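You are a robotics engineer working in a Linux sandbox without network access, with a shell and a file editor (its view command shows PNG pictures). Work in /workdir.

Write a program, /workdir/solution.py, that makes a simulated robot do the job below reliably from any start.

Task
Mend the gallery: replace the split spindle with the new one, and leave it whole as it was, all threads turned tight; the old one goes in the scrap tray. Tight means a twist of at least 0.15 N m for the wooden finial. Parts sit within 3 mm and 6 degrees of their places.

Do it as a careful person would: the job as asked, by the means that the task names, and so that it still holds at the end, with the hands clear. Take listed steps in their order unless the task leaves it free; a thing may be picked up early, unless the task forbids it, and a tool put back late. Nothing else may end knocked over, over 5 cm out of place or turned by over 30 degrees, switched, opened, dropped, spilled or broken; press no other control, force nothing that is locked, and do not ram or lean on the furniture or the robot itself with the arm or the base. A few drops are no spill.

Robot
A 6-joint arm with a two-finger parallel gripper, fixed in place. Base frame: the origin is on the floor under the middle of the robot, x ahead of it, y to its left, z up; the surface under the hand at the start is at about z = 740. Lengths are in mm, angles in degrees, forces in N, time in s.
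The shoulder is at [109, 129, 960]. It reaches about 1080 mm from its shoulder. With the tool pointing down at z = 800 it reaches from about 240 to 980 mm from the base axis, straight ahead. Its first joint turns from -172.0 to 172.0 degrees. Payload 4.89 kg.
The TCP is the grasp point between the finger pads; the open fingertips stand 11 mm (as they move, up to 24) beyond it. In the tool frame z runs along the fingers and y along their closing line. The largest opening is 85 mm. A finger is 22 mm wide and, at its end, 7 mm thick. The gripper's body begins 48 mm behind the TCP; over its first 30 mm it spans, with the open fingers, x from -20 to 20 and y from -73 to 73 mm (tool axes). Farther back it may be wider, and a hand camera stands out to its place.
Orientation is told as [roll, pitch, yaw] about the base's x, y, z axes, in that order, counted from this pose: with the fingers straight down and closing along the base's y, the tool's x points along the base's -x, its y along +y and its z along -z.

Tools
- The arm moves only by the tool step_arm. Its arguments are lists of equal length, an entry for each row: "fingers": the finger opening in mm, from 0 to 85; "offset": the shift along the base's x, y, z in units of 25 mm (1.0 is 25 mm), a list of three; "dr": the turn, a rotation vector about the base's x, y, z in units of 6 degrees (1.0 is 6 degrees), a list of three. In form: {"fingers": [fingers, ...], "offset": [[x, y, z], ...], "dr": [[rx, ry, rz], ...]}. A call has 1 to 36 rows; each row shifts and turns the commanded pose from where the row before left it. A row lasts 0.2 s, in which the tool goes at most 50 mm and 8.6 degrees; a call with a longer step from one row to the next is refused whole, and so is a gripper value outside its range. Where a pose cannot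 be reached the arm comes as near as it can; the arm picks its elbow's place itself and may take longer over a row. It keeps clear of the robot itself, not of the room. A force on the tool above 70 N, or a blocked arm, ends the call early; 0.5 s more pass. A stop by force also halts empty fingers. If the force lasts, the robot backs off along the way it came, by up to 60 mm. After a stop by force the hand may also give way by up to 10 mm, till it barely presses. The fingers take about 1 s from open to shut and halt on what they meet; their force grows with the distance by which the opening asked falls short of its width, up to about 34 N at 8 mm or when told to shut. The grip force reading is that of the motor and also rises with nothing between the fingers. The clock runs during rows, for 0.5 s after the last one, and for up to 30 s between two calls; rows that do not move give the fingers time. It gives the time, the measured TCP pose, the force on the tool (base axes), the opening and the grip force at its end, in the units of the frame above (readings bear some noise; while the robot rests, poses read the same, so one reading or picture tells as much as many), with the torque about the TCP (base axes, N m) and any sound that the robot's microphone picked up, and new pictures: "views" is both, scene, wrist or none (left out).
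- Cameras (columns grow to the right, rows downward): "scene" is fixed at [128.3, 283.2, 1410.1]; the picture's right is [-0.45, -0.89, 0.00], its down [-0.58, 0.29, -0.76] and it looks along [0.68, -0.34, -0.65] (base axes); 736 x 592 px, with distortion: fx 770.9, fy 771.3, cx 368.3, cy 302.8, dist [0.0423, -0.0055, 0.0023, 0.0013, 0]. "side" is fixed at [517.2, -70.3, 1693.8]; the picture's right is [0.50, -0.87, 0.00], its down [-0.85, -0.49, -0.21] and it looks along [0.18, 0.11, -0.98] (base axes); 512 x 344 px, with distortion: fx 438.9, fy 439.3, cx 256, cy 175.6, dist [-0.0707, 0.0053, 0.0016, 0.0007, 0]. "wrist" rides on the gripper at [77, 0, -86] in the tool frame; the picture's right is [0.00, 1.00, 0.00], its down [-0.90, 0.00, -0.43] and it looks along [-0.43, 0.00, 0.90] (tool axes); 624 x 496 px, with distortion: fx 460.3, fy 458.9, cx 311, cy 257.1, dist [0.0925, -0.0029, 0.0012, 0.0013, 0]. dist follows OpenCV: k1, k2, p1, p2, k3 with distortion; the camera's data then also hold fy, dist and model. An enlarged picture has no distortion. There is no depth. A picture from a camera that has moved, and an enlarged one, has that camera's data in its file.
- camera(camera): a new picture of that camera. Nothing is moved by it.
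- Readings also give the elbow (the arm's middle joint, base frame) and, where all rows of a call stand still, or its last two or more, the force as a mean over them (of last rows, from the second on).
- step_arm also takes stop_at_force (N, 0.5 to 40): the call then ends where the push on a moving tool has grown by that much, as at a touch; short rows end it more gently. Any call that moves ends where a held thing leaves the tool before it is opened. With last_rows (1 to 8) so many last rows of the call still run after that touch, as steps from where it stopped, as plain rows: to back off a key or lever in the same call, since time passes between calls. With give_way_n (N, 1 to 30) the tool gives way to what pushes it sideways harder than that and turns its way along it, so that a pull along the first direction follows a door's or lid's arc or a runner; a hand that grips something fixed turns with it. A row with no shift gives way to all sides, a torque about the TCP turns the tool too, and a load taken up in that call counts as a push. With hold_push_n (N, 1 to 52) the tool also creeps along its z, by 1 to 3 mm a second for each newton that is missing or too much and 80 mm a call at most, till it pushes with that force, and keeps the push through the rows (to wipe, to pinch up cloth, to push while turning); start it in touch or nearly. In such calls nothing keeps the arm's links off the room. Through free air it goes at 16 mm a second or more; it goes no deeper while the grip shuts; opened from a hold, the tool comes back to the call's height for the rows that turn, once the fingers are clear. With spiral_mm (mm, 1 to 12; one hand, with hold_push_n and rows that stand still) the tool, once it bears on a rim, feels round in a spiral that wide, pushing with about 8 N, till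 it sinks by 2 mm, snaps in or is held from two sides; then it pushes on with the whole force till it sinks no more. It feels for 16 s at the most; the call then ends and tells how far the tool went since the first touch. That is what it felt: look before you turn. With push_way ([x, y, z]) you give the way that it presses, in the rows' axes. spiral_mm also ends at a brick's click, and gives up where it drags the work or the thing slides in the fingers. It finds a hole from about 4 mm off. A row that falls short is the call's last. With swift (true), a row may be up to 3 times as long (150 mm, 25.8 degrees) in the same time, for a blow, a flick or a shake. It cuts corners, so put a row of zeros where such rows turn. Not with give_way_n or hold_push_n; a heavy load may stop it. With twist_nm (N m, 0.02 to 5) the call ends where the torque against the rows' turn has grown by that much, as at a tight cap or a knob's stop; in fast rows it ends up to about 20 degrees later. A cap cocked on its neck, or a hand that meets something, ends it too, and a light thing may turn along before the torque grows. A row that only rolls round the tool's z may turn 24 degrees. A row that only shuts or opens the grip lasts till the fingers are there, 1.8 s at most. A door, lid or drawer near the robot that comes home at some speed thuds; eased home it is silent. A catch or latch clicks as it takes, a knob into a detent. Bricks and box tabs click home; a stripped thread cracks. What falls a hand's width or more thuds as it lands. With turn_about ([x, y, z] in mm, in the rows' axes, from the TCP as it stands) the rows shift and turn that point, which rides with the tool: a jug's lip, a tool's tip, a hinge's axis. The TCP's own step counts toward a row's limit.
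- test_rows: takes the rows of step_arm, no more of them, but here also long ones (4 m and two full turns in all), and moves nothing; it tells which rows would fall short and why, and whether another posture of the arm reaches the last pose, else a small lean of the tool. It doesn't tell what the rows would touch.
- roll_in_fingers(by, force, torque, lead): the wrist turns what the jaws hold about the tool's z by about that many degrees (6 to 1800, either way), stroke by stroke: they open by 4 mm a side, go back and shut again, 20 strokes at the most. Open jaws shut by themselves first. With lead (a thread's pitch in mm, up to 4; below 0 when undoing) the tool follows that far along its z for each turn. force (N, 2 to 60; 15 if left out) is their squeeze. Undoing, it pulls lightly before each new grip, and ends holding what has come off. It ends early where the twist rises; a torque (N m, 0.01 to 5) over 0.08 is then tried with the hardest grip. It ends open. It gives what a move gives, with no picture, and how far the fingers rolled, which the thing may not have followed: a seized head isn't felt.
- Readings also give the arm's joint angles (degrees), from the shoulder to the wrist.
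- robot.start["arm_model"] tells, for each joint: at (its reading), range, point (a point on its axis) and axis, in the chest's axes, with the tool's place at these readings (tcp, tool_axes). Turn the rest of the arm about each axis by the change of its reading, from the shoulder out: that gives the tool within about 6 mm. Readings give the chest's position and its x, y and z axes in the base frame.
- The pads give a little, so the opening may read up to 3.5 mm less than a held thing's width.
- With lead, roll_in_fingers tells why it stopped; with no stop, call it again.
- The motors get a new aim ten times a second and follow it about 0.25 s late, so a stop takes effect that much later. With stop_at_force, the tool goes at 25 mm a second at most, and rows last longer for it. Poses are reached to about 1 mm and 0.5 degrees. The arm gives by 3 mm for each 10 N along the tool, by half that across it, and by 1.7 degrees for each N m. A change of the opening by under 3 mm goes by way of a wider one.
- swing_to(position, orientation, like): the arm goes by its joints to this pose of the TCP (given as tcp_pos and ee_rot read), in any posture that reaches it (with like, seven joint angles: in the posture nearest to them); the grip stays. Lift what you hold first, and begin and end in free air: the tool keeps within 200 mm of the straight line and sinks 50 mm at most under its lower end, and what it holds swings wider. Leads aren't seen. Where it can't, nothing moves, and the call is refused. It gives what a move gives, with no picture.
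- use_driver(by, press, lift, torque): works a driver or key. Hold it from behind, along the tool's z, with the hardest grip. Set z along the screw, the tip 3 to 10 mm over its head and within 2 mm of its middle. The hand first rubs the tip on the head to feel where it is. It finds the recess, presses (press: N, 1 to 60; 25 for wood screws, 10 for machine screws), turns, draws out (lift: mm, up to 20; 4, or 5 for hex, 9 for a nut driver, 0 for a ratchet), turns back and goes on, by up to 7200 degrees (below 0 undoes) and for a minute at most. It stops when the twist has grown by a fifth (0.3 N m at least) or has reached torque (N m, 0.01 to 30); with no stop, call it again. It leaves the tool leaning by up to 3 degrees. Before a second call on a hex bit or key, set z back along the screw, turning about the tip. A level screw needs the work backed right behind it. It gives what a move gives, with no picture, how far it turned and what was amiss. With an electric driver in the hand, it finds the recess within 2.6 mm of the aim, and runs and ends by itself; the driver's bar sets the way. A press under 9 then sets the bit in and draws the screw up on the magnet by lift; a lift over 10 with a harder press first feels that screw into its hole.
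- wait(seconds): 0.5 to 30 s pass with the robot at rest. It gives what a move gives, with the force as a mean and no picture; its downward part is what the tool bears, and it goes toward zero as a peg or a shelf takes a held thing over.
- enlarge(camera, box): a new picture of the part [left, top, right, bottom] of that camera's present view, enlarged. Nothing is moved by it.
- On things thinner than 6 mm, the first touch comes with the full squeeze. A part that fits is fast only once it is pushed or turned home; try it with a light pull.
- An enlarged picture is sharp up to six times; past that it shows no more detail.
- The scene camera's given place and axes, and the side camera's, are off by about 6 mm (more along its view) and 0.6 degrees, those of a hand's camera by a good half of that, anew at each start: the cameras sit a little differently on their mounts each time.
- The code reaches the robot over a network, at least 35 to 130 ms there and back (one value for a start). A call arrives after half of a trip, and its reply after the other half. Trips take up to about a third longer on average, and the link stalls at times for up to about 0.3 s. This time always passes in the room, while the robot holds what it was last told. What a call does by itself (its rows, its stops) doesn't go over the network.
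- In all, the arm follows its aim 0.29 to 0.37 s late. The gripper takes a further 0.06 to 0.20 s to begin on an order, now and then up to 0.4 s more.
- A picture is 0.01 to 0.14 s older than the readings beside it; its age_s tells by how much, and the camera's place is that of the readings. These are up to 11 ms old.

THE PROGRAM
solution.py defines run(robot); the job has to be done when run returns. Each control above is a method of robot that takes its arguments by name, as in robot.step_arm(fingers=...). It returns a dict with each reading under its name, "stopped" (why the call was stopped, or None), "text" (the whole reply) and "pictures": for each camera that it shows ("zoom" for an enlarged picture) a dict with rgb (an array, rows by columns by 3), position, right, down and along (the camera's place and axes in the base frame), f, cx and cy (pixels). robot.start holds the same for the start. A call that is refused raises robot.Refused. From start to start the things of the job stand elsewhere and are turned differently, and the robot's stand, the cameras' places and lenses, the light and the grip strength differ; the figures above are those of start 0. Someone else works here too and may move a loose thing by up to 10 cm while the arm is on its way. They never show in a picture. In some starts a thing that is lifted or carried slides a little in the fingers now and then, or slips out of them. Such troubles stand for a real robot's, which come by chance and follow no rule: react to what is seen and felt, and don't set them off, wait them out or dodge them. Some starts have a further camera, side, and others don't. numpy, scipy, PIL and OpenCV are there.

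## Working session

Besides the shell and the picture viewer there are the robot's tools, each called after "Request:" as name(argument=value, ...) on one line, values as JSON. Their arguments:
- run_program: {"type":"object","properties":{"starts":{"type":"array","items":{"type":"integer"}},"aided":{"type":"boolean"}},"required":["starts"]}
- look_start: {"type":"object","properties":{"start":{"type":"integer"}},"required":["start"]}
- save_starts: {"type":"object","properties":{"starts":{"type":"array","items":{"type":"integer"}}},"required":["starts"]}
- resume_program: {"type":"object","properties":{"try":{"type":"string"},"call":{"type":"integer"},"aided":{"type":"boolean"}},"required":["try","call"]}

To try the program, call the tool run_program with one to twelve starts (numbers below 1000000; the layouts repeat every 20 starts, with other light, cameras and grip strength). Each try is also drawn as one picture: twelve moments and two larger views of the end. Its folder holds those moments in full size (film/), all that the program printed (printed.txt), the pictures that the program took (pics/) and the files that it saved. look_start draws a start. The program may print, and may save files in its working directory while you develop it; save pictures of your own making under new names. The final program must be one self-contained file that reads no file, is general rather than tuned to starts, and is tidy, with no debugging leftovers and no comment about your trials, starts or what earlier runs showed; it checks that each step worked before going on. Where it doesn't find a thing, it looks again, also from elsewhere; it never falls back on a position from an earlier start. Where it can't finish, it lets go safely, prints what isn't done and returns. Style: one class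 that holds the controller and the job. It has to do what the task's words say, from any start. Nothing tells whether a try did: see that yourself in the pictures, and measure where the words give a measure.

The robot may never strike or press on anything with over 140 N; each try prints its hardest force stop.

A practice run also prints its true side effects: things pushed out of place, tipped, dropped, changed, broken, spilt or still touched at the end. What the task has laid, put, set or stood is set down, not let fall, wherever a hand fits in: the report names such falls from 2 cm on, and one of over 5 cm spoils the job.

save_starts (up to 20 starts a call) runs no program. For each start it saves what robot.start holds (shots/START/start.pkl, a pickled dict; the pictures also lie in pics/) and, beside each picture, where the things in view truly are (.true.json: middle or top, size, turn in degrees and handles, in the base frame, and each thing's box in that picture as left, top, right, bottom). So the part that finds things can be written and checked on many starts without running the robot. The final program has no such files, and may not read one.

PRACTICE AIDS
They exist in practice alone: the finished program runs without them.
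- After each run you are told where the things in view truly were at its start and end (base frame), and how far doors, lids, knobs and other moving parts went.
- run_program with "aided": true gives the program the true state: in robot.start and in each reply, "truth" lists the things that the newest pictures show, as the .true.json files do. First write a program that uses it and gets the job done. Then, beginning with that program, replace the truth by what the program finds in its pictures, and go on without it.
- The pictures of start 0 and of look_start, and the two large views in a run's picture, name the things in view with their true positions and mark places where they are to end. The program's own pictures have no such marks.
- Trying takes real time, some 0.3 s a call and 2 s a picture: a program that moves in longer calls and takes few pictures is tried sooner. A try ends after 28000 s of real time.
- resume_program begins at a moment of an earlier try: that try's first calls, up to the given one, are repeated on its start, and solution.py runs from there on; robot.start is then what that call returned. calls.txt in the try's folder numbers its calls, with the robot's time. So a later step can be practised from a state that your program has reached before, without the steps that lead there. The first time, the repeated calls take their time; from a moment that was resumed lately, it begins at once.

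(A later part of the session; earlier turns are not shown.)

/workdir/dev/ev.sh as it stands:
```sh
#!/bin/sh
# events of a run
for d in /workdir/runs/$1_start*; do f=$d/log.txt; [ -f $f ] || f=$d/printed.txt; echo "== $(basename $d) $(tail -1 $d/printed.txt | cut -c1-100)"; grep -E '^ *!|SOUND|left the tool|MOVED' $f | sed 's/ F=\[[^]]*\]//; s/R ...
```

Request:
run_program(starts=[655,735,658,740,741,746,748,752,755,756,757,775], aided=true)

```text
start 655: the program ran to its end; ended at 754 s after 427 calls; force stops 0; side effects: none; picture: runs/039_start655/film.png
truly, at the start (base frame, mm): spindle middle [358.0, -639.0, 803.0], turned -135.0 degrees; spindle middle [336.0, -492.0, 794.0], turned -135.0 degrees; spindle middle [307.0, -689.0, 803.0], turned -135.0 degrees; spindle middle [282.0, -715.0, 803.0], turned -135.0 degrees; spindle middle [257.0, -740.0, 803.0], turned -135.0 degrees; gallery hand rail middle [307.0, -689.0, 848.0], turned -135.0 degrees; wooden finial middle [385.0, -612.0, 875.0], turned -135.0 degrees; wooden finial middle [230.0, -767.0, 875.0], turned -135.0 degrees; split spindle middle [333.0, -664.0, 803.0], turned -135.0 degrees; scrap tray top [88.0, -810.0, 744.0], turned -135.0 degrees
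truly, at the end (base frame, mm): spindle middle [358.0, -639.0, 803.0], turned -135.0 degrees; spindle middle [333.0, -664.0, 803.0], turned -133.0 degrees; spindle middle [307.0, -690.0, 803.0], turned -135.0 degrees; spindle middle [282.0, -715.0, 803.0], turned -135.0 degrees; spindle middle [256.0, -740.0, 803.0], turned -135.0 degrees; gallery hand rail middle [307.0, -690.0, 848.0], turned -135.0 degrees; wooden finial middle [385.0, -612.0, 875.0], turned 15.0 degrees; wooden finial middle [230.0, -767.0, 875.0], turned 24.0 degrees; split spindle middle [86.0, -808.0, 751.0], turned -10.0 degrees; scrap tray top [88.0, -810.0, 744.0], turned -135.0 degrees; scrap tray middle [88.0, -810.0, 753.0], turned -135.0 degrees; gallery leaflet middle [430.0, -865.0, 873.0], turned -123.0 degrees
The gallery is mended.

start 735: the program ran to its end; ended at 736 s after 410 calls; force stops 0; side effects: none; picture: runs/039_start735/film.png
truly, at the start (base frame, mm): spindle middle [358.0, -639.0, 803.0], turned -135.0 degrees; spindle middle [336.0, -492.0, 794.0], turned -135.0 degrees; spindle middle [307.0, -689.0, 803.0], turned -135.0 degrees; spindle middle [282.0, -715.0, 803.0], turned -135.0 degrees; spindle middle [257.0, -740.0, 803.0], turned -135.0 degrees; gallery hand rail middle [307.0, -689.0, 848.0], turned -135.0 degrees; wooden finial middle [385.0, -612.0, 875.0], turned -135.0 degrees; wooden finial middle [230.0, -767.0, 875.0], turned -135.0 degrees; split spindle middle [333.0, -664.0, 803.0], turned -135.0 degrees; scrap tray top [88.0, -810.0, 744.0], turned -135.0 degrees
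truly, at the end (base frame, mm): spindle middle [358.0, -639.0, 803.0], turned -135.0 degrees; spindle middle [333.0, -664.0, 803.0], turned -135.0 degrees; spindle middle [307.0, -690.0, 803.0], turned -135.0 degrees; spindle middle [282.0, -715.0, 803.0], turned -135.0 degrees; spindle middle [256.0, -740.0, 803.0], turned -135.0 degrees; gallery hand rail middle [307.0, -690.0, 848.0], turned -135.0 degrees; wooden finial middle [385.0, -612.0, 875.0], turned 31.0 degrees; wooden finial middle [230.0, -767.0, 875.0], turned 28.0 degrees; split spindle middle [86.0, -808.0, 751.0], turned 40.0 degrees; scrap tray top [88.0, -810.0, 744.0], turned -135.0 degrees; scrap tray middle [88.0, -810.0, 753.0], turned -135.0 degrees; gallery leaflet middle [430.0, -865.0, 873.0], turned -123.0 degrees
The gallery is mended.

start 658: the program ran to its end; ended at 813 s after 461 calls; force stops 0; side effects: none; picture: runs/039_start658/film.png
truly, at the start (base frame, mm): spindle middle [298.0, 655.0, 803.0], turned 0.0 degrees; spindle middle [210.0, 535.0, 794.0], turned 0.0 degrees; spindle middle [370.0, 655.0, 803.0], turned 0.0 degrees; spindle middle [406.0, 655.0, 803.0], turned 0.0 degrees; spindle middle [442.0, 655.0, 803.0], turned 0.0 degrees; gallery hand rail middle [370.0, 655.0, 848.0], turned 0.0 degrees; wooden finial middle [260.0, 655.0, 875.0], turned 0.0 degrees; wooden finial middle [480.0, 655.0, 875.0], turned 0.0 degrees; split spindle middle [334.0, 655.0, 803.0], turned 0.0 degrees; scrap tray top [610.0, 585.0, 744.0], turned 0.0 degrees
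truly, at the end (base frame, mm): spindle middle [298.0, 655.0, 803.0], turned 0.0 degrees; spindle middle [334.0, 655.0, 803.0], turned 0.0 degrees; spindle middle [370.0, 655.0, 803.0], turned 0.0 degrees; spindle middle [406.0, 655.0, 803.0], turned 0.0 degrees; spindle middle [442.0, 655.0, 803.0], turned 0.0 degrees; gallery hand rail middle [370.0, 655.0, 848.0], turned 0.0 degrees; wooden finial middle [260.0, 655.0, 875.0], turned 110.0 degrees; wooden finial middle [480.0, 655.0, 875.0], turned 154.0 degrees; split spindle middle [610.0, 583.0, 751.0], turned 177.0 degrees; scrap tray top [610.0, 586.0, 744.0], turned 0.0 degrees; scrap tray middle [610.0, 586.0, 753.0], turned 0.0 degrees; gallery leaflet middle [449.0, 878.0, 873.0], turned -12.0 degrees
The gallery is mended.

start 740: the program ran to its end; ended at 770 s after 427 calls; force stops 0; side effects: none; picture: runs/039_start740/film.png
truly, at the start (base frame, mm): spindle middle [639.0, 146.0, 803.0], turned -45.0 degrees; spindle middle [491.0, 124.0, 794.0], turned -45.0 degrees; spindle middle [689.0, 95.0, 803.0], turned -45.0 degrees; spindle middle [715.0, 70.0, 803.0], turned -45.0 degrees; spindle middle [740.0, 45.0, 803.0], turned -45.0 degrees; gallery hand rail middle [689.0, 95.0, 848.0], turned -45.0 degrees; wooden finial middle [612.0, 173.0, 875.0], turned -45.0 degrees; wooden finial middle [767.0, 18.0, 875.0], turned -45.0 degrees; split spindle middle [664.0, 121.0, 803.0], turned -45.0 degrees; scrap tray top [810.0, -124.0, 744.0], turned -45.0 degrees
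truly, at the end (base frame, mm): spindle middle [639.0, 146.0, 803.0], turned -45.0 degrees; spindle middle [664.0, 121.0, 803.0], turned -45.0 degrees; spindle middle [689.0, 95.0, 803.0], turned -45.0 degrees; spindle middle [715.0, 70.0, 803.0], turned -45.0 degrees; spindle middle [740.0, 44.0, 803.0], turned -45.0 degrees; gallery hand rail middle [690.0, 95.0, 848.0], turned -45.0 degrees; wooden finial middle [612.0, 173.0, 875.0], turned 114.0 degrees; wooden finial middle [767.0, 18.0, 875.0], turned 124.0 degrees; split spindle middle [805.0, -122.0, 751.0], turned -44.0 degrees; scrap tray top [810.0, -124.0, 744.0], turned -45.0 degrees; scrap tray middle [810.0, -124.0, 753.0], turned -45.0 degrees; gallery leaflet middle [908.0, 177.0, 873.0], turned -61.0 degrees
The gallery is mended.

start 741: the program ran to its end; ended at 732 s after 407 calls; force stops 0; side effects: none; picture: runs/039_start741/film.png
truly, at the start (base frame, mm): spindle middle [198.0, 655.0, 803.0], turned 0.0 degrees; spindle middle [110.0, 535.0, 794.0], turned 0.0 degrees; spindle middle [270.0, 655.0, 803.0], turned 0.0 degrees; spindle middle [306.0, 655.0, 803.0], turned 0.0 degrees; spindle middle [342.0, 655.0, 803.0], turned 0.0 degrees; gallery hand rail middle [270.0, 655.0, 848.0], turned 0.0 degrees; wooden finial middle [160.0, 655.0, 875.0], turned 0.0 degrees; wooden finial middle [380.0, 655.0, 875.0], turned 0.0 degrees; split spindle middle [234.0, 655.0, 803.0], turned 0.0 degrees; scrap tray top [420.0, 569.0, 744.0], turned -86.0 degrees
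truly, at the end (base frame, mm): spindle middle [198.0, 655.0, 803.0], turned 0.0 degrees; spindle middle [234.0, 655.0, 803.0], turned 0.0 degrees; spindle middle [270.0, 655.0, 803.0], turned 0.0 degrees; spindle middle [306.0, 655.0, 803.0], turned 0.0 degrees; spindle middle [342.0, 655.0, 803.0], turned 0.0 degrees; gallery hand rail middle [270.0, 655.0, 848.0], turned 0.0 degrees; wooden finial middle [160.0, 655.0, 875.0], turned 59.0 degrees; wooden finial middle [380.0, 655.0, 875.0], turned 163.0 degrees; split spindle middle [418.0, 574.0, 751.0], turned -87.0 degrees; scrap tray top [420.0, 569.0, 744.0], turned -86.0 degrees; scrap tray middle [420.0, 569.0, 753.0], turned -86.0 degrees; gallery leaflet middle [437.0, 867.0, 873.0], turned -14.0 degrees
The gallery is mended.

start 746: the program ran to its end; ended at 765 s after 427 calls; force stops 0; side effects: none; picture: runs/039_start746/film.png
truly, at the start (base frame, mm): spindle middle [398.0, 705.0, 803.0], turned 0.0 degrees; spindle middle [310.0, 585.0, 794.0], turned 0.0 degrees; spindle middle [470.0, 705.0, 803.0], turned 0.0 degrees; spindle middle [506.0, 705.0, 803.0], turned 0.0 degrees; spindle middle [542.0, 705.0, 803.0], turned 0.0 degrees; gallery hand rail middle [470.0, 705.0, 848.0], turned 0.0 degrees; wooden finial middle [360.0, 705.0, 875.0], turned 0.0 degrees; wooden finial middle [580.0, 705.0, 875.0], turned 0.0 degrees; split spindle middle [434.0, 705.0, 803.0], turned 0.0 degrees; scrap tray top [710.0, 635.0, 744.0], turned 0.0 degrees
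truly, at the end (base frame, mm): spindle middle [398.0, 705.0, 803.0], turned 0.0 degrees; spindle middle [434.0, 705.0, 803.0], turned 0.0 degrees; spindle middle [470.0, 705.0, 803.0], turned 0.0 degrees; spindle middle [506.0, 705.0, 803.0], turned 0.0 degrees; spindle middle [542.0, 705.0, 803.0], turned 0.0 degrees; gallery hand rail middle [470.0, 704.0, 848.0], turned 0.0 degrees; wooden finial middle [360.0, 705.0, 875.0], turned 145.0 degrees; wooden finial middle [580.0, 705.0, 875.0], turned 151.0 degrees; split spindle middle [714.0, 632.0, 751.0], turned 179.0 degrees; scrap tray top [711.0, 636.0, 744.0], turned 0.0 degrees; scrap tray middle [711.0, 636.0, 753.0], turned 0.0 degrees
The gallery is mended.

start 748: the program ran to its end; ended at 774 s after 430 calls; force stops 0; side effects: none; picture: runs/039_start748/film.png
truly, at the start (base frame, mm): spindle middle [709.0, 217.0, 803.0], turned -45.0 degrees; spindle middle [562.0, 194.0, 794.0], turned -45.0 degrees; spindle middle [760.0, 166.0, 803.0], turned -45.0 degrees; spindle middle [786.0, 141.0, 803.0], turned -45.0 degrees; spindle middle [811.0, 115.0, 803.0], turned -45.0 degrees; gallery hand rail middle [760.0, 166.0, 848.0], turned -45.0 degrees; wooden finial middle [682.0, 244.0, 875.0], turned -45.0 degrees; wooden finial middle [838.0, 88.0, 875.0], turned -45.0 degrees; split spindle middle [735.0, 192.0, 803.0], turned -45.0 degrees; scrap tray top [880.0, -53.0, 744.0], turned -45.0 degrees
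truly, at the end (base frame, mm): spindle middle [709.0, 217.0, 803.0], turned -45.0 degrees; spindle middle [735.0, 191.0, 803.0], turned -44.0 degrees; spindle middle [760.0, 166.0, 803.0], turned -45.0 degrees; spindle middle [786.0, 141.0, 803.0], turned -45.0 degrees; spindle middle [811.0, 115.0, 803.0], turned -45.0 degrees; gallery hand rail middle [760.0, 166.0, 848.0], turned -45.0 degrees; wooden finial middle [682.0, 244.0, 875.0], turned 141.0 degrees; wooden finial middle [838.0, 88.0, 875.0], turned 106.0 degrees; split spindle middle [879.0, -53.0, 751.0], turned -42.0 degrees; scrap tray top [881.0, -53.0, 744.0], turned -45.0 degrees; scrap tray middle [881.0, -53.0, 753.0], turned -45.0 degrees; gallery leaflet middle [979.0, 281.0, 873.0], turned -28.0 degrees
The gallery is mended.

start 752: the program ran to its end; ended at 727 s after 407 calls; force stops 0; side effects: none; picture: runs/039_start752/film.png
truly, at the start (base frame, mm): spindle middle [505.0, -348.0, 803.0], turned -90.0 degrees; spindle middle [385.0, -260.0, 794.0], turned -90.0 degrees; spindle middle [505.0, -420.0, 803.0], turned -90.0 degrees; spindle middle [505.0, -456.0, 803.0], turned -90.0 degrees; spindle middle [505.0, -492.0, 803.0], turned -90.0 degrees; gallery hand rail middle [505.0, -420.0, 848.0], turned -90.0 degrees; wooden finial middle [505.0, -310.0, 875.0], turned -90.0 degrees; wooden finial middle [505.0, -530.0, 875.0], turned -90.0 degrees; split spindle middle [505.0, -384.0, 803.0], turned -90.0 degrees; scrap tray top [393.0, -477.0, 744.0], turned -14.0 degrees; scrap tray middle [393.0, -477.0, 753.0], turned -14.0 degrees
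truly, at the end (base frame, mm): spindle middle [505.0, -348.0, 803.0], turned -90.0 degrees; spindle middle [505.0, -384.0, 803.0], turned -90.0 degrees; spindle middle [505.0, -420.0, 803.0], turned -90.0 degrees; spindle middle [505.0, -456.0, 803.0], turned -90.0 degrees; spindle middle [505.0, -492.0, 803.0], turned -90.0 degrees; gallery hand rail middle [506.0, -420.0, 848.0], turned -90.0 degrees; wooden finial middle [505.0, -310.0, 875.0], turned 53.0 degrees; wooden finial middle [505.0, -530.0, 875.0], turned 65.0 degrees; split spindle middle [391.0, -479.0, 751.0], turned 39.0 degrees; scrap tray top [393.0, -477.0, 744.0], turned -14.0 degrees; scrap tray middle [393.0, -477.0, 753.0], turned -14.0 degrees; gallery leaflet middle [726.0, -543.0, 873.0], turned -94.0 degrees
The gallery is mended.

start 755: the program ran to its end; ended at 727 s after 411 calls; force stops 0; side effects: none; picture: runs/039_start755/film.png
truly, at the start (base frame, mm): spindle middle [358.0, -639.0, 803.0], turned -135.0 degrees; spindle middle [336.0, -492.0, 794.0], turned -135.0 degrees; spindle middle [307.0, -689.0, 803.0], turned -135.0 degrees; spindle middle [282.0, -715.0, 803.0], turned -135.0 degrees; spindle middle [257.0, -740.0, 803.0], turned -135.0 degrees; gallery hand rail middle [307.0, -689.0, 848.0], turned -135.0 degrees; wooden finial middle [385.0, -612.0, 875.0], turned -135.0 degrees; wooden finial middle [230.0, -767.0, 875.0], turned -135.0 degrees; split spindle middle [333.0, -664.0, 803.0], turned -135.0 degrees; scrap tray top [88.0, -810.0, 744.0], turned -135.0 degrees; scrap tray middle [88.0, -810.0, 753.0], turned -135.0 degrees
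truly, at the end (base frame, mm): spindle middle [358.0, -639.0, 803.0], turned -135.0 degrees; spindle middle [333.0, -664.0, 803.0], turned -135.0 degrees; spindle middle [307.0, -690.0, 803.0], turned -135.0 degrees; spindle middle [282.0, -715.0, 803.0], turned -135.0 degrees; spindle middle [256.0, -740.0, 803.0], turned -135.0 degrees; gallery hand rail middle [307.0, -690.0, 848.0], turned -135.0 degrees; wooden finial middle [385.0, -612.0, 875.0], turned 27.0 degrees; wooden finial middle [230.0, -767.0, 875.0], turned 26.0 degrees; split spindle middle [88.0, -808.0, 751.0], turned -130.0 degrees; scrap tray top [88.0, -810.0, 744.0], turned -135.0 degrees; gallery leaflet middle [430.0, -865.0, 873.0], turned -123.0 degrees; scrap tray middle [88.0, -810.0, 753.0], turned -135.0 degrees
The gallery is mended.

start 756: the program ran to its end; ended at 758 s after 408 calls; force stops 0; side effects: none; picture: runs/039_start756/film.png
truly, at the start (base frame, mm): spindle middle [605.0, -198.0, 803.0], turned -90.0 degrees; spindle middle [485.0, -110.0, 794.0], turned -90.0 degrees; spindle middle [605.0, -270.0, 803.0], turned -90.0 degrees; spindle middle [605.0, -306.0, 803.0], turned -90.0 degrees; spindle middle [605.0, -342.0, 803.0], turned -90.0 degrees; gallery hand rail middle [605.0, -270.0, 848.0], turned -90.0 degrees; wooden finial middle [605.0, -160.0, 875.0], turned -90.0 degrees; wooden finial middle [605.0, -380.0, 875.0], turned -90.0 degrees; split spindle middle [605.0, -234.0, 803.0], turned -90.0 degrees; scrap tray top [509.0, -409.0, 744.0], turned 3.0 degrees; scrap tray middle [509.0, -409.0, 753.0], turned 3.0 degrees
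truly, at the end (base frame, mm): spindle middle [605.0, -198.0, 803.0], turned -90.0 degrees; spindle middle [605.0, -234.0, 803.0], turned -90.0 degrees; spindle middle [605.0, -270.0, 803.0], turned -90.0 degrees; spindle middle [605.0, -306.0, 803.0], turned -90.0 degrees; spindle middle [605.0, -342.0, 803.0], turned -90.0 degrees; gallery hand rail middle [605.0, -269.0, 848.0], turned -90.0 degrees; wooden finial middle [605.0, -160.0, 875.0], turned 71.0 degrees; wooden finial middle [605.0, -380.0, 875.0], turned 68.0 degrees; split spindle middle [507.0, -407.0, 751.0], turned -2.0 degrees; scrap tray top [509.0, -409.0, 744.0], turned 3.0 degrees; scrap tray middle [509.0, -409.0, 753.0], turned 3.0 degrees; gallery leaflet middle [838.0, -395.0, 873.0], turned -97.0 degrees
The gallery is mended.

start 757: the program ran to its end; ended at 747 s after 409 calls; force stops 0; side effects: none; picture: runs/039_start757/film.png
truly, at the start (base frame, mm): spindle middle [248.0, 605.0, 803.0], turned 0.0 degrees; spindle middle [160.0, 485.0, 794.0], turned 0.0 degrees; spindle middle [320.0, 605.0, 803.0], turned 0.0 degrees; spindle middle [356.0, 605.0, 803.0], turned 0.0 degrees; spindle middle [392.0, 605.0, 803.0], turned 0.0 degrees; gallery hand rail middle [320.0, 605.0, 848.0], turned 0.0 degrees; wooden finial middle [210.0, 605.0, 875.0], turned 0.0 degrees; wooden finial middle [430.0, 605.0, 875.0], turned 0.0 degrees; split spindle middle [284.0, 605.0, 803.0], turned 0.0 degrees; scrap tray top [288.0, 448.0, 744.0], turned -83.0 degrees
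truly, at the end (base frame, mm): spindle middle [248.0, 605.0, 803.0], turned 0.0 degrees; spindle middle [284.0, 605.0, 803.0], turned 0.0 degrees; spindle middle [320.0, 605.0, 803.0], turned 0.0 degrees; spindle middle [356.0, 605.0, 803.0], turned 0.0 degrees; spindle middle [392.0, 605.0, 803.0], turned 0.0 degrees; gallery hand rail middle [320.0, 605.0, 848.0], turned 0.0 degrees; wooden finial middle [210.0, 605.0, 875.0], turned 166.0 degrees; wooden finial middle [430.0, 605.0, 875.0], turned 55.0 degrees; split spindle middle [289.0, 448.0, 751.0], turned -91.0 degrees; scrap tray top [288.0, 448.0, 744.0], turned -83.0 degrees; scrap tray middle [288.0, 448.0, 753.0], turned -83.0 degrees
The gallery is mended.

start 775: the program ran to its end; ended at 820 s after 444 calls; force stops 0; side effects: none; picture: runs/039_start775/film.png
truly, at the start (base frame, mm): spindle middle [358.0, -639.0, 803.0], turned -135.0 degrees; spindle middle [336.0, -492.0, 794.0], turned -135.0 degrees; spindle middle [307.0, -689.0, 803.0], turned -135.0 degrees; spindle middle [282.0, -715.0, 803.0], turned -135.0 degrees; spindle middle [257.0, -740.0, 803.0], turned -135.0 degrees; gallery hand rail middle [307.0, -689.0, 848.0], turned -135.0 degrees; wooden finial middle [385.0, -612.0, 875.0], turned -135.0 degrees; wooden finial middle [230.0, -767.0, 875.0], turned -135.0 degrees; split spindle middle [333.0, -664.0, 803.0], turned -135.0 degrees; scrap tray top [88.0, -810.0, 744.0], turned -135.0 degrees
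truly, at the end (base frame, mm): spindle middle [359.0, -639.0, 803.0], turned -135.0 degrees; spindle middle [333.0, -664.0, 803.0], turned -132.0 degrees; spindle middle [308.0, -689.0, 803.0], turned -135.0 degrees; spindle middle [282.0, -715.0, 803.0], turned -135.0 degrees; spindle middle [257.0, -740.0, 803.0], turned -135.0 degrees; gallery hand rail middle [308.0, -689.0, 848.0], turned -135.0 degrees; wooden finial middle [385.0, -612.0, 875.0], turned 23.0 degrees; wooden finial middle [230.0, -767.0, 875.0], turned 24.0 degrees; split spindle middle [89.0, -809.0, 751.0], turned -125.0 degrees; scrap tray top [88.0, -810.0, 744.0], turned -135.0 degrees; scrap tray middle [88.0, -810.0, 753.0], turned -135.0 degrees; gallery leaflet middle [430.0, -865.0, 873.0], turned -123.0 degrees
The gallery is mended.
```

```bash
cd /workdir && ls && wc -l src/*.py && cat build.sh && cp -r src dev/src_039 && dev/ev.sh 039 | cut -c1-220 | head -120
```

```text
__pycache__
build.sh
dev
final.py
m.png
m2.png
m_scene_0.png
m_scene_12.png
m_scene_18.png
m_scene_6.png
m_wrist_0.png
m_wrist_12.png
m_wrist_18.png
m_wrist_6.png
ov.py
pics
runs
shots
solution.py
src
start0
   93 src/a_geometry.py
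  229 src/b_model.py
  343 src/c_vision.py
  226 src/d_motion.py
  660 src/e_job.py
 1551 total
#!/bin/sh
cd /workdir
cat src/[a-z]_*.py > final.py
if [ "$1" = debug ]; then cat final.py dev/debug.py $2 > solution.py; else cp final.py solution.py; fi
python -m py_compile solution.py && python -m pyflakes final.py 2>/dev/null; wc -l final.py
== 039_start655 The gallery is mended.
 !pick['left finial', '', '', 13.0] t=479.6 call=281 hand=[ -80.1 -138.4   74.5] y90.0 t0.1 o=36.5 ('the left finial has been moved')
!screw_on['left finial'] t=479.6 call=281 hand=[ -80.1 -138.4   74.5] y90.0 t0.1 o=36.5 ('the left finial has been moved')
== 039_start658 The gallery is mended.
 !pick['hand rail', '', '', 13.0] t=441.3 call=253 hand=[-17.  -89.8  23. ] y-0.1 t0.3 o=39.1 ('the hand rail has been moved')
!put_home['hand rail'] t=441.3 call=253 hand=[-17.  -89.8  23. ] y-0.1 t0.3 o=39.1 ('the hand rail has been moved')
== 039_start735 The gallery is mended.
== 039_start740 The gallery is mended.
 !pick['right finial', '', '', 13.0] t=617.0 call=345 hand=[ 109.6 -143.4   73.7] y90.1 t0.2 o=36.2 ('the right finial has been moved')
!screw_on['right finial'] t=617.0 call=345 hand=[ 109.6 -143.4   73.7] y90.1 t0.2 o=36.2 ('the right finial has been moved')
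== 039_start741 The gallery is mended.
== 039_start746 The gallery is mended.
 !pick['right finial', '', '', 13.0] t=609.0 call=344 hand=[ 108.6 -140.9   72.8] y90.0 t0.1 o=35.9 ('the right finial has been moved')
!screw_on['right finial'] t=609.0 call=344 hand=[ 108.6 -140.9   72.8] y90.0 t0.1 o=35.9 ('the right finial has been moved')
== 039_start748 The gallery is mended.
 !pick['left finial', '', '', 13.0] t=489.8 call=284 hand=[ -80.4 -149.3   72.6] y90.1 t0.1 o=36.8 ('the left finial has been moved')
!screw_on['left finial'] t=489.8 call=284 hand=[ -80.4 -149.3   72.6] y90.1 t0.1 o=36.8 ('the left finial has been moved')
== 039_start752 The gallery is mended.
== 039_start755 The gallery is mended.
== 039_start756 The gallery is mended.
== 039_start757 The gallery is mended.
== 039_start775 The gallery is mended.
```

```bash
cd /workdir && cat src/a_geometry.py src/b_model.py
```

```text
"""Mend the desk gallery: swap its split spindle for the spare one.

Lengths are in mm, angles in degrees. A pose is a 4 x 4 matrix in the base
frame. The gallery's frame has x along its rails, y away from the robot and
its origin on the table. A shape is a list of convex point sets.
"""
from itertools import chain, product
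from operator import itemgetter
from types import SimpleNamespace

import cv2
import numpy as np
from scipy.optimize import least_squares
from scipy.spatial.transform import Rotation

inv = np.linalg.inv
norm = np.linalg.norm
first, second = itemgetter(0), itemgetter(1)
UP = np.array([0.0, 0.0, 1.0])
STILL = np.zeros(3)


# ---------------------------------------------------------------- geometry

def pose(at=STILL, yaw=0.0, pitch=0.0, roll=0.0):
    result = np.eye(4)
    result[:3, :3] = Rotation.from_euler("xyz", [roll, pitch, yaw], degrees=True).as_matrix()
    result[:3, 3] = at
    return result


def nudge(six):
    """The pose of a shift and a rotation vector."""
    result = np.eye(4)
    result[:3, :3] = Rotation.from_rotvec(six[3:], degrees=True).as_matrix()
    result[:3, 3] = six[:3]
    return result


def turn_between(start, end):
    """The rotation vector, in base axes, from one pose to another."""
    return Rotation.from_matrix(end[:3, :3] @ start[:3, :3].T).as_rotvec(degrees=True)


def apply(frame, points):
    return np.asarray(points, float) @ frame[:3, :3].T + frame[:3, 3]


def shifted(frame, by):
    return pose(by) @ frame


def bearing(vector):
    return float(np.degrees(np.arctan2(vector[1], vector[0])))


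def wrap(angle, period=360.0):
    return (angle + period / 2) % period - period / 2


def lattice(xs, ys, zs):
    return np.stack(np.meshgrid(xs, ys, zs, indexing="ij"), -1).reshape(-1, 3).astype(float)


def block(xs, ys, zs):
    return [lattice(xs, ys, zs)]


def lathe(profile):
    """A turned shape from (height, radius) pairs."""
    angles = np.linspace(0, 2 * np.pi, 24, endpoint=False)
    rings = [np.column_stack([r * np.cos(angles), r * np.sin(angles), np.full(24, h)])
             for h, r in profile]
    return [np.vstack(pair) for pair in zip(rings, rings[1:])]


def placed(shape, frame):
    return [apply(frame, piece) for piece in shape]


def middle(shape):
    points = np.vstack(shape)
    return (points.min(0) + points.max(0)) / 2


def tilt_of(frame):
    return float(np.degrees(np.arccos(np.clip(frame[2, 2], -1, 1))))


def corners_of(shape):
    points = np.vstack(shape)
    return lattice(*zip(points.min(0), points.max(0)))


# --------------------------------------------------------------- the parts

TABLE_Z = 740.0
POSTS = (-110.0, 110.0)
SLOTS = (-72.0, -36.0, 0.0, 36.0, 72.0)
SLOT_Z, RAIL_Z, FINIAL_Z, STUD_TOP = 17.0, 101.0, 115.0, 123.0
TENON = 13.0
THREAD_PITCH, THREAD_TURNS = 1.0, 6.2
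TIGHT = 0.25
PLAY, TIGHT_PLAY, MOST_LEAN = 13.0, 8.0, 61.0
WAY_IN = (0, 20, 45, 80, 120, 160)
SPINDLE_TURNS = (45, 90, 135, 75, 105, 0, 180)
TRAY_SIZE = (45.0, 70.0, 26.0)
TRAY_FLOOR, TRAY_LEEWAY = 4.0, 40.0
LEAFLET_WIDTH, LEAFLET_LEAN, LEAFLET_NEAREST = 420.0, 26.0, 45.0

SPINDLE_PROFILE = [(0, 2), (2, 3.5), (13, 3.5), (13, 6.6), (18, 6.6), (22.5, 4.4), (34.1, 7.3),
                   (61.2, 3.5), (64.1, 6.2), (84, 6.2), (84, 3.4), (88, 3.4), (92, 1.5)]
FINIAL_PROFILE = [(0, 10.8), (4.9, 10.6), (8.8, 7), (14.1, 11.7), (25.3, 11.7), (32.6, 3.9),
                  (36.7, 4.5), (41.3, 0.9)]
POST_PROFILE = [(30, 10.6), (38.7, 10.4), (42.7, 6.6), (56.6, 10.1), (84.7, 6.1), (92.1, 10.1), (101, 10.1)]
SPINDLE = lathe(SPINDLE_PROFILE)
FINIAL = lathe(FINIAL_PROFILE)
TRAY = [np.vstack([piece for corner in lattice((-35, 35), (-60, 60), [0])
                   for piece in placed(lathe([(0, 8), (26, 10)]), pose(corner))])]
RAIL = block((-129.4, 129.4), (-12.6, 12.6), (0.5, 13.5))
FRAME = block((-129.6, 129.6), (-16.8, 16.8), (9.6, 30.3)) + [
    piece for x in POSTS for piece in placed(lathe(POST_PROFILE), pose((x, 0, 0)))]
GALLERY = (FRAME + placed(RAIL, pose((0, 0, RAIL_Z)))
           + [piece for x in POSTS for piece in placed(FINIAL, pose((x, 0, FINIAL_Z)))]
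           + [piece for x in SLOTS for piece in placed(SPINDLE, pose((x, 0, SLOT_Z)))])


# width: what the fingers read on it; falls: the pitch and roll in which it may come to rest;
# rests: those in which it is set down, the most useful first.
FINIAL_KIND = dict(shape=FINIAL, width=23.5, falls=((0, 0), (90, 0), (121, 0), (180, 0)), rests=((0, 0), (90, 0)))
SPINDLE_KIND = dict(shape=SPINDLE, width=13.0, falls=((0, 0), (90, 0)), rests=((90, 0), (55, 0)))
RAIL_KIND = dict(shape=RAIL, width=26.0, falls=((0, 0), (0, 90)),
                 rests=((0, 0), (90, 0), (-90, 0), (0, 180), (0, 90), (0, -90)))


def new_part(name, kind, home, dark=False):
    """A part's record. Its state is "placed" (at home), "held", "loose" or "lost"."""
    points = np.vstack(kind["shape"])
    return SimpleNamespace(**kind, name=name, home=home, pose=home, state="placed", dark=dark,
                           middle=middle(kind["shape"]), missed_at=STILL,
                           filling=solid(*zip(points.min(0), points.max(0)), 13))


def resting(part, heading, pitch, roll):
    """A pose in which a part touches the table, its middle over the origin."""
    frame = pose(STILL, heading, pitch, roll) @ pose(-part.middle)
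    return shifted(frame, (TABLE_Z - apply(frame, np.vstack(part.shape))[:, 2].min()) * UP)


def postures(part, heading):
    """The ways in which a part can rest on the table, with its long side along a heading."""
    return [resting(part, heading + turn, pitch, roll) for pitch, roll in part.falls
            for turn in ((0, 180) if pitch % 180 else (0,))]


def fingertip(opening):
    """How far the fingertips stand beyond the TCP."""
    return 24.0 - 13.0 * (max(opening - 8.0, 0.0) / 77.0) ** 2


def finger_shape(opening):
    """What the fingers hide from the wrist camera, in the hand's frame (z up the fingers)."""
    tip, gap = -fingertip(opening), opening / 2
    return [piece for side in (-1, 1) for piece in
            block((-11, 11), (side * gap, side * (gap + 8)), (tip, tip + 40))
            + block((-15, 15), (side * (gap + 3), side * (gap + 24)), (tip + 10, 50))
            + block((-20, 20), (side * (gap + 3), side * 80), (tip + 42, 55))]


def side_grip(width, height, beyond, pitch, turn=0, axis=np.eye(4)):
    """A grip on a long part: the hand leans against its axis, and the pads end beyond that."""
    corner = (11 * np.sign(pitch + 90), 0, 0)
    hand = pose((beyond, 0, height), pitch=pitch) @ pose(UP * fingertip(width) - corner, turn)
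    return SimpleNamespace(width=width, hand=axis @ hand)


def rail_grips(frame):
    """From above if it lies right way up; else leaning, so that it can be turned over by way of its end."""
    def group(rolls, leans, alongs):
        return [(frame, side_grip(14 if roll % 180 else 26, along, 6.3, lean - 90,
                                  axis=pose((0, 0, 7), turn, 0, roll) @ pose(pitch=90)))
                for roll in rolls for lean in leans for along in alongs for turn in (0, 180)]

    others, alongs = (180, 90, -90), (-35, 0, -60, 35, 60, -90, 90)
    return [group([0], [0], alongs[:5]), group([0], [45], [0]), group([0], (0, 15, -15, 30, -30), alongs),
            group(others, [45], [0]), group(others, (0, 20, -20), alongs)]


def turned_grips(part, frame):
    """Along its axis if it stands; else leaning, so that it can be stood up; else anyhow."""
    finial, upright = part.shape is FINIAL, tilt_of(frame) < 12
    height, beyond = (20, 9.7) if finial else (74, 5)
    spins = sorted(range(-165, 181, 15), key=abs)
    if upright:
        facing = bearing(part.home[:, 0]) + (90 if finial else SPINDLE_TURNS[0])
        frames = [pose(frame[:3, 3], facing + spin) for spin in spins]
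        groups = [[SimpleNamespace(width=part.width, hand=pose((0, 0, 29 if finial else 87)))],
                  [side_grip(part.width, 20 if finial else 76, 11, -45)]]
    else:
        frames = [pose(frame[:3, 3], bearing(frame[:, 2]), tilt_of(frame)) @ pose(yaw=spin) for spin in spins]
        groups = [[side_grip(part.width, height, beyond, pitch) for pitch in (-35, -45)],
                  [side_grip(part.width, height, beyond, -90, turn) for turn in (0, 180)]]
    yield from ([(spun, grip) for spun in (frames if upright else frames[:1]) for grip in group]
                for group in (groups[::-1] if part.dark else groups))
    others = [side_grip(part.width, at, min(beyond, 7), pitch, turn)
              for pitch, turn in ((-90, 0), (-90, 180), (-65, 0), (-115, 180), (-40, 0), (-140, 180))
              for at in ((height,) if finial else (height, 32, 15))]
    others += [side_grip(41, 20.5, 5, -90, turn) for turn in (90, -90) if finial]
    yield [(spun, grip) for spun in frames for grip in others]
    awkward = [side_grip(part.width, at, 4, -90, turn) for turn in (0, 180, 15, -15, 165, 195)
               for at in ((12, 5, 26) if finial else (80, 10, 50))]
    yield [(spun, grip) for spun in frames for grip in awkward]


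def grips(part, frame):
    """Groups of ways to take a part at a pose, the most useful first: that pose, spun to suit, and a grip."""
    for group in rail_grips(frame) if part.shape is RAIL else turned_grips(part, frame):
        ways = [(spun, grip) for spun, grip in group if tilt_of(spun @ grip.hand) < MOST_LEAN]
        if ways:
            yield ways


def backed(hand, by):
    """The hand drawn back, as nearly upward as the line of its fingers lets it."""
    way = UP - hand[:3, 1] * hand[2, 1]
    return shifted(hand, by * way / norm(way))


# ----------------------------------------------------------------- the arm

# The hand's frame is the pose that the readings give: z up the fingers, y along their closing line.
WRIST = 242.0
SIDE_STEP, WRIST_LINK, ARM_REACH = 134.0, 100.0, 805.0
ROLL_LIMIT, STROKE = 171.0, 334.0

# Poses of the hand in the gallery's frame from which the wrist camera is calibrated.
SURVEY = [pose((0, -120, 335), 90), pose((40, 0, 270), 0), pose((70, -100, 190), 90, -40),
          pose((-70, -100, 190), 90, -40), pose((-40, 0, 270), 180)]
# Offsets of the hand for the views in which a loose part is measured.
TRIPOD = [(0, 45, 0), (0, -45, 0), (-70, 0, 0)]


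def arm_axes(shoulder, point, up):
    """For a hand at a point: the axis of the shoulder's and elbow's joints, and the wrist link's."""
    out = point + WRIST * up - shoulder
    pan = np.arctan2(out[1], out[0]) - np.arcsin(min(SIDE_STEP / norm(out[:2]), 1.0))
    across = np.array([-np.sin(pan), np.cos(pan), 0.0])
    link = np.cross(across, up)
    return across, link / norm(link)


def roll_of(shoulder, hand):
    """The angle of the last joint at a pose of the hand."""
    link = arm_axes(shoulder, hand[:3, 3], hand[:3, 2])[1]
    return bearing(link @ hand[:3, :2])


def hand_at(shoulder, point, up, roll):
    """The hand's pose for a place, a direction of the fingers and an angle of the last joint."""
    up = up / norm(up)
    link = arm_axes(shoulder, point, up)[1]
    hand = pose(point)
    hand[:3, :3] = np.column_stack([link, np.cross(up, link), up])
    return hand @ pose(yaw=-roll)


def stretch(shoulder, hand):
    """The distance that the upper arm and the forearm have to span."""
    across, link = arm_axes(shoulder, hand[:3, 3], hand[:3, 2])
    out = apply(hand, (0, 0, WRIST)) - WRIST_LINK * link - shoulder
    return norm(out - across * (out @ across))


def in_reach(shoulder, hand):
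    across = arm_axes(shoulder, hand[:3, 3], hand[:3, 2])[0]
    return (abs(across @ hand[:3, 2]) < 0.9 and 200 < stretch(shoulder, hand) < ARM_REACH
            and abs(roll_of(shoulder, hand)) <= ROLL_LIMIT)


def drawn_in(shoulder, hand):
    """A pose of the hand, brought toward the shoulder if the arm can't stretch so far."""
    inward = (shoulder - hand[:3, 3]) * (1, 1, 0)
    return shifted(hand, 1.2 * max(stretch(shoulder, hand) - ARM_REACH - 5, 0) * inward / norm(inward))


def solid(xs, ys, zs, step):
    return lattice(*(np.linspace(low, high, int(np.ceil(abs(high - low) / step)) + 1)
                     for low, high in (xs, ys, zs)))


def hand_points(shoulder, hand, opening):
    """Points that fill the fingers, the gripper, its camera, the box opposite that, and the wrist."""
    tip, gap = -fingertip(opening), opening / 2
    wide = min(gap + 42, 73)
    points = [solid((-20, 20), (-wide, wide), (44, 78), 15),
              solid((-38, 38), (-45, 45), (78, 140), 20),
              solid((-42, 42), (-42, 42), (140, WRIST + 50), 28),
              solid((-102, -52), (-20, 20), (76, 125), 17),
              solid((44, 55), (-18, 18), (82, 122), 14)]
    for side in (-1, 1):
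        points += [solid((-10, 10), (side * gap, side * (gap + 7)), (tip + 1, tip + 12), 10),
                   solid((-12, 12), (side * gap, side * (gap + 15)), (tip + 13, tip + 38), 12),
                   solid((-17, 17), (side * gap, side * (gap + 28)), (tip + 42, 48), 14)]
    across, link = arm_axes(shoulder, hand[:3, 3], hand[:3, 2])
    axes = np.array([link, across, np.cross(link, across)])
    wrist = solid((-WRIST_LINK - 50, 0), (-170, 55), (-50, 50), 34) @ axes + apply(hand, (0, 0, WRIST))
    return np.vstack([apply(hand, np.vstack(points)), wrist])


def bounds(shape, frame):
    """An obstacle: the box around a shape."""
    points = np.vstack(shape)
    return SimpleNamespace(into=inv(frame), low=points.min(0), high=points.max(0))


def distance(points, boxes):
    gaps = [999.0]
    for box in boxes:
        local = apply(box.into, points)
        gaps.append(norm(local - np.clip(local, box.low, box.high), axis=1).min())
    return min(gaps)
```

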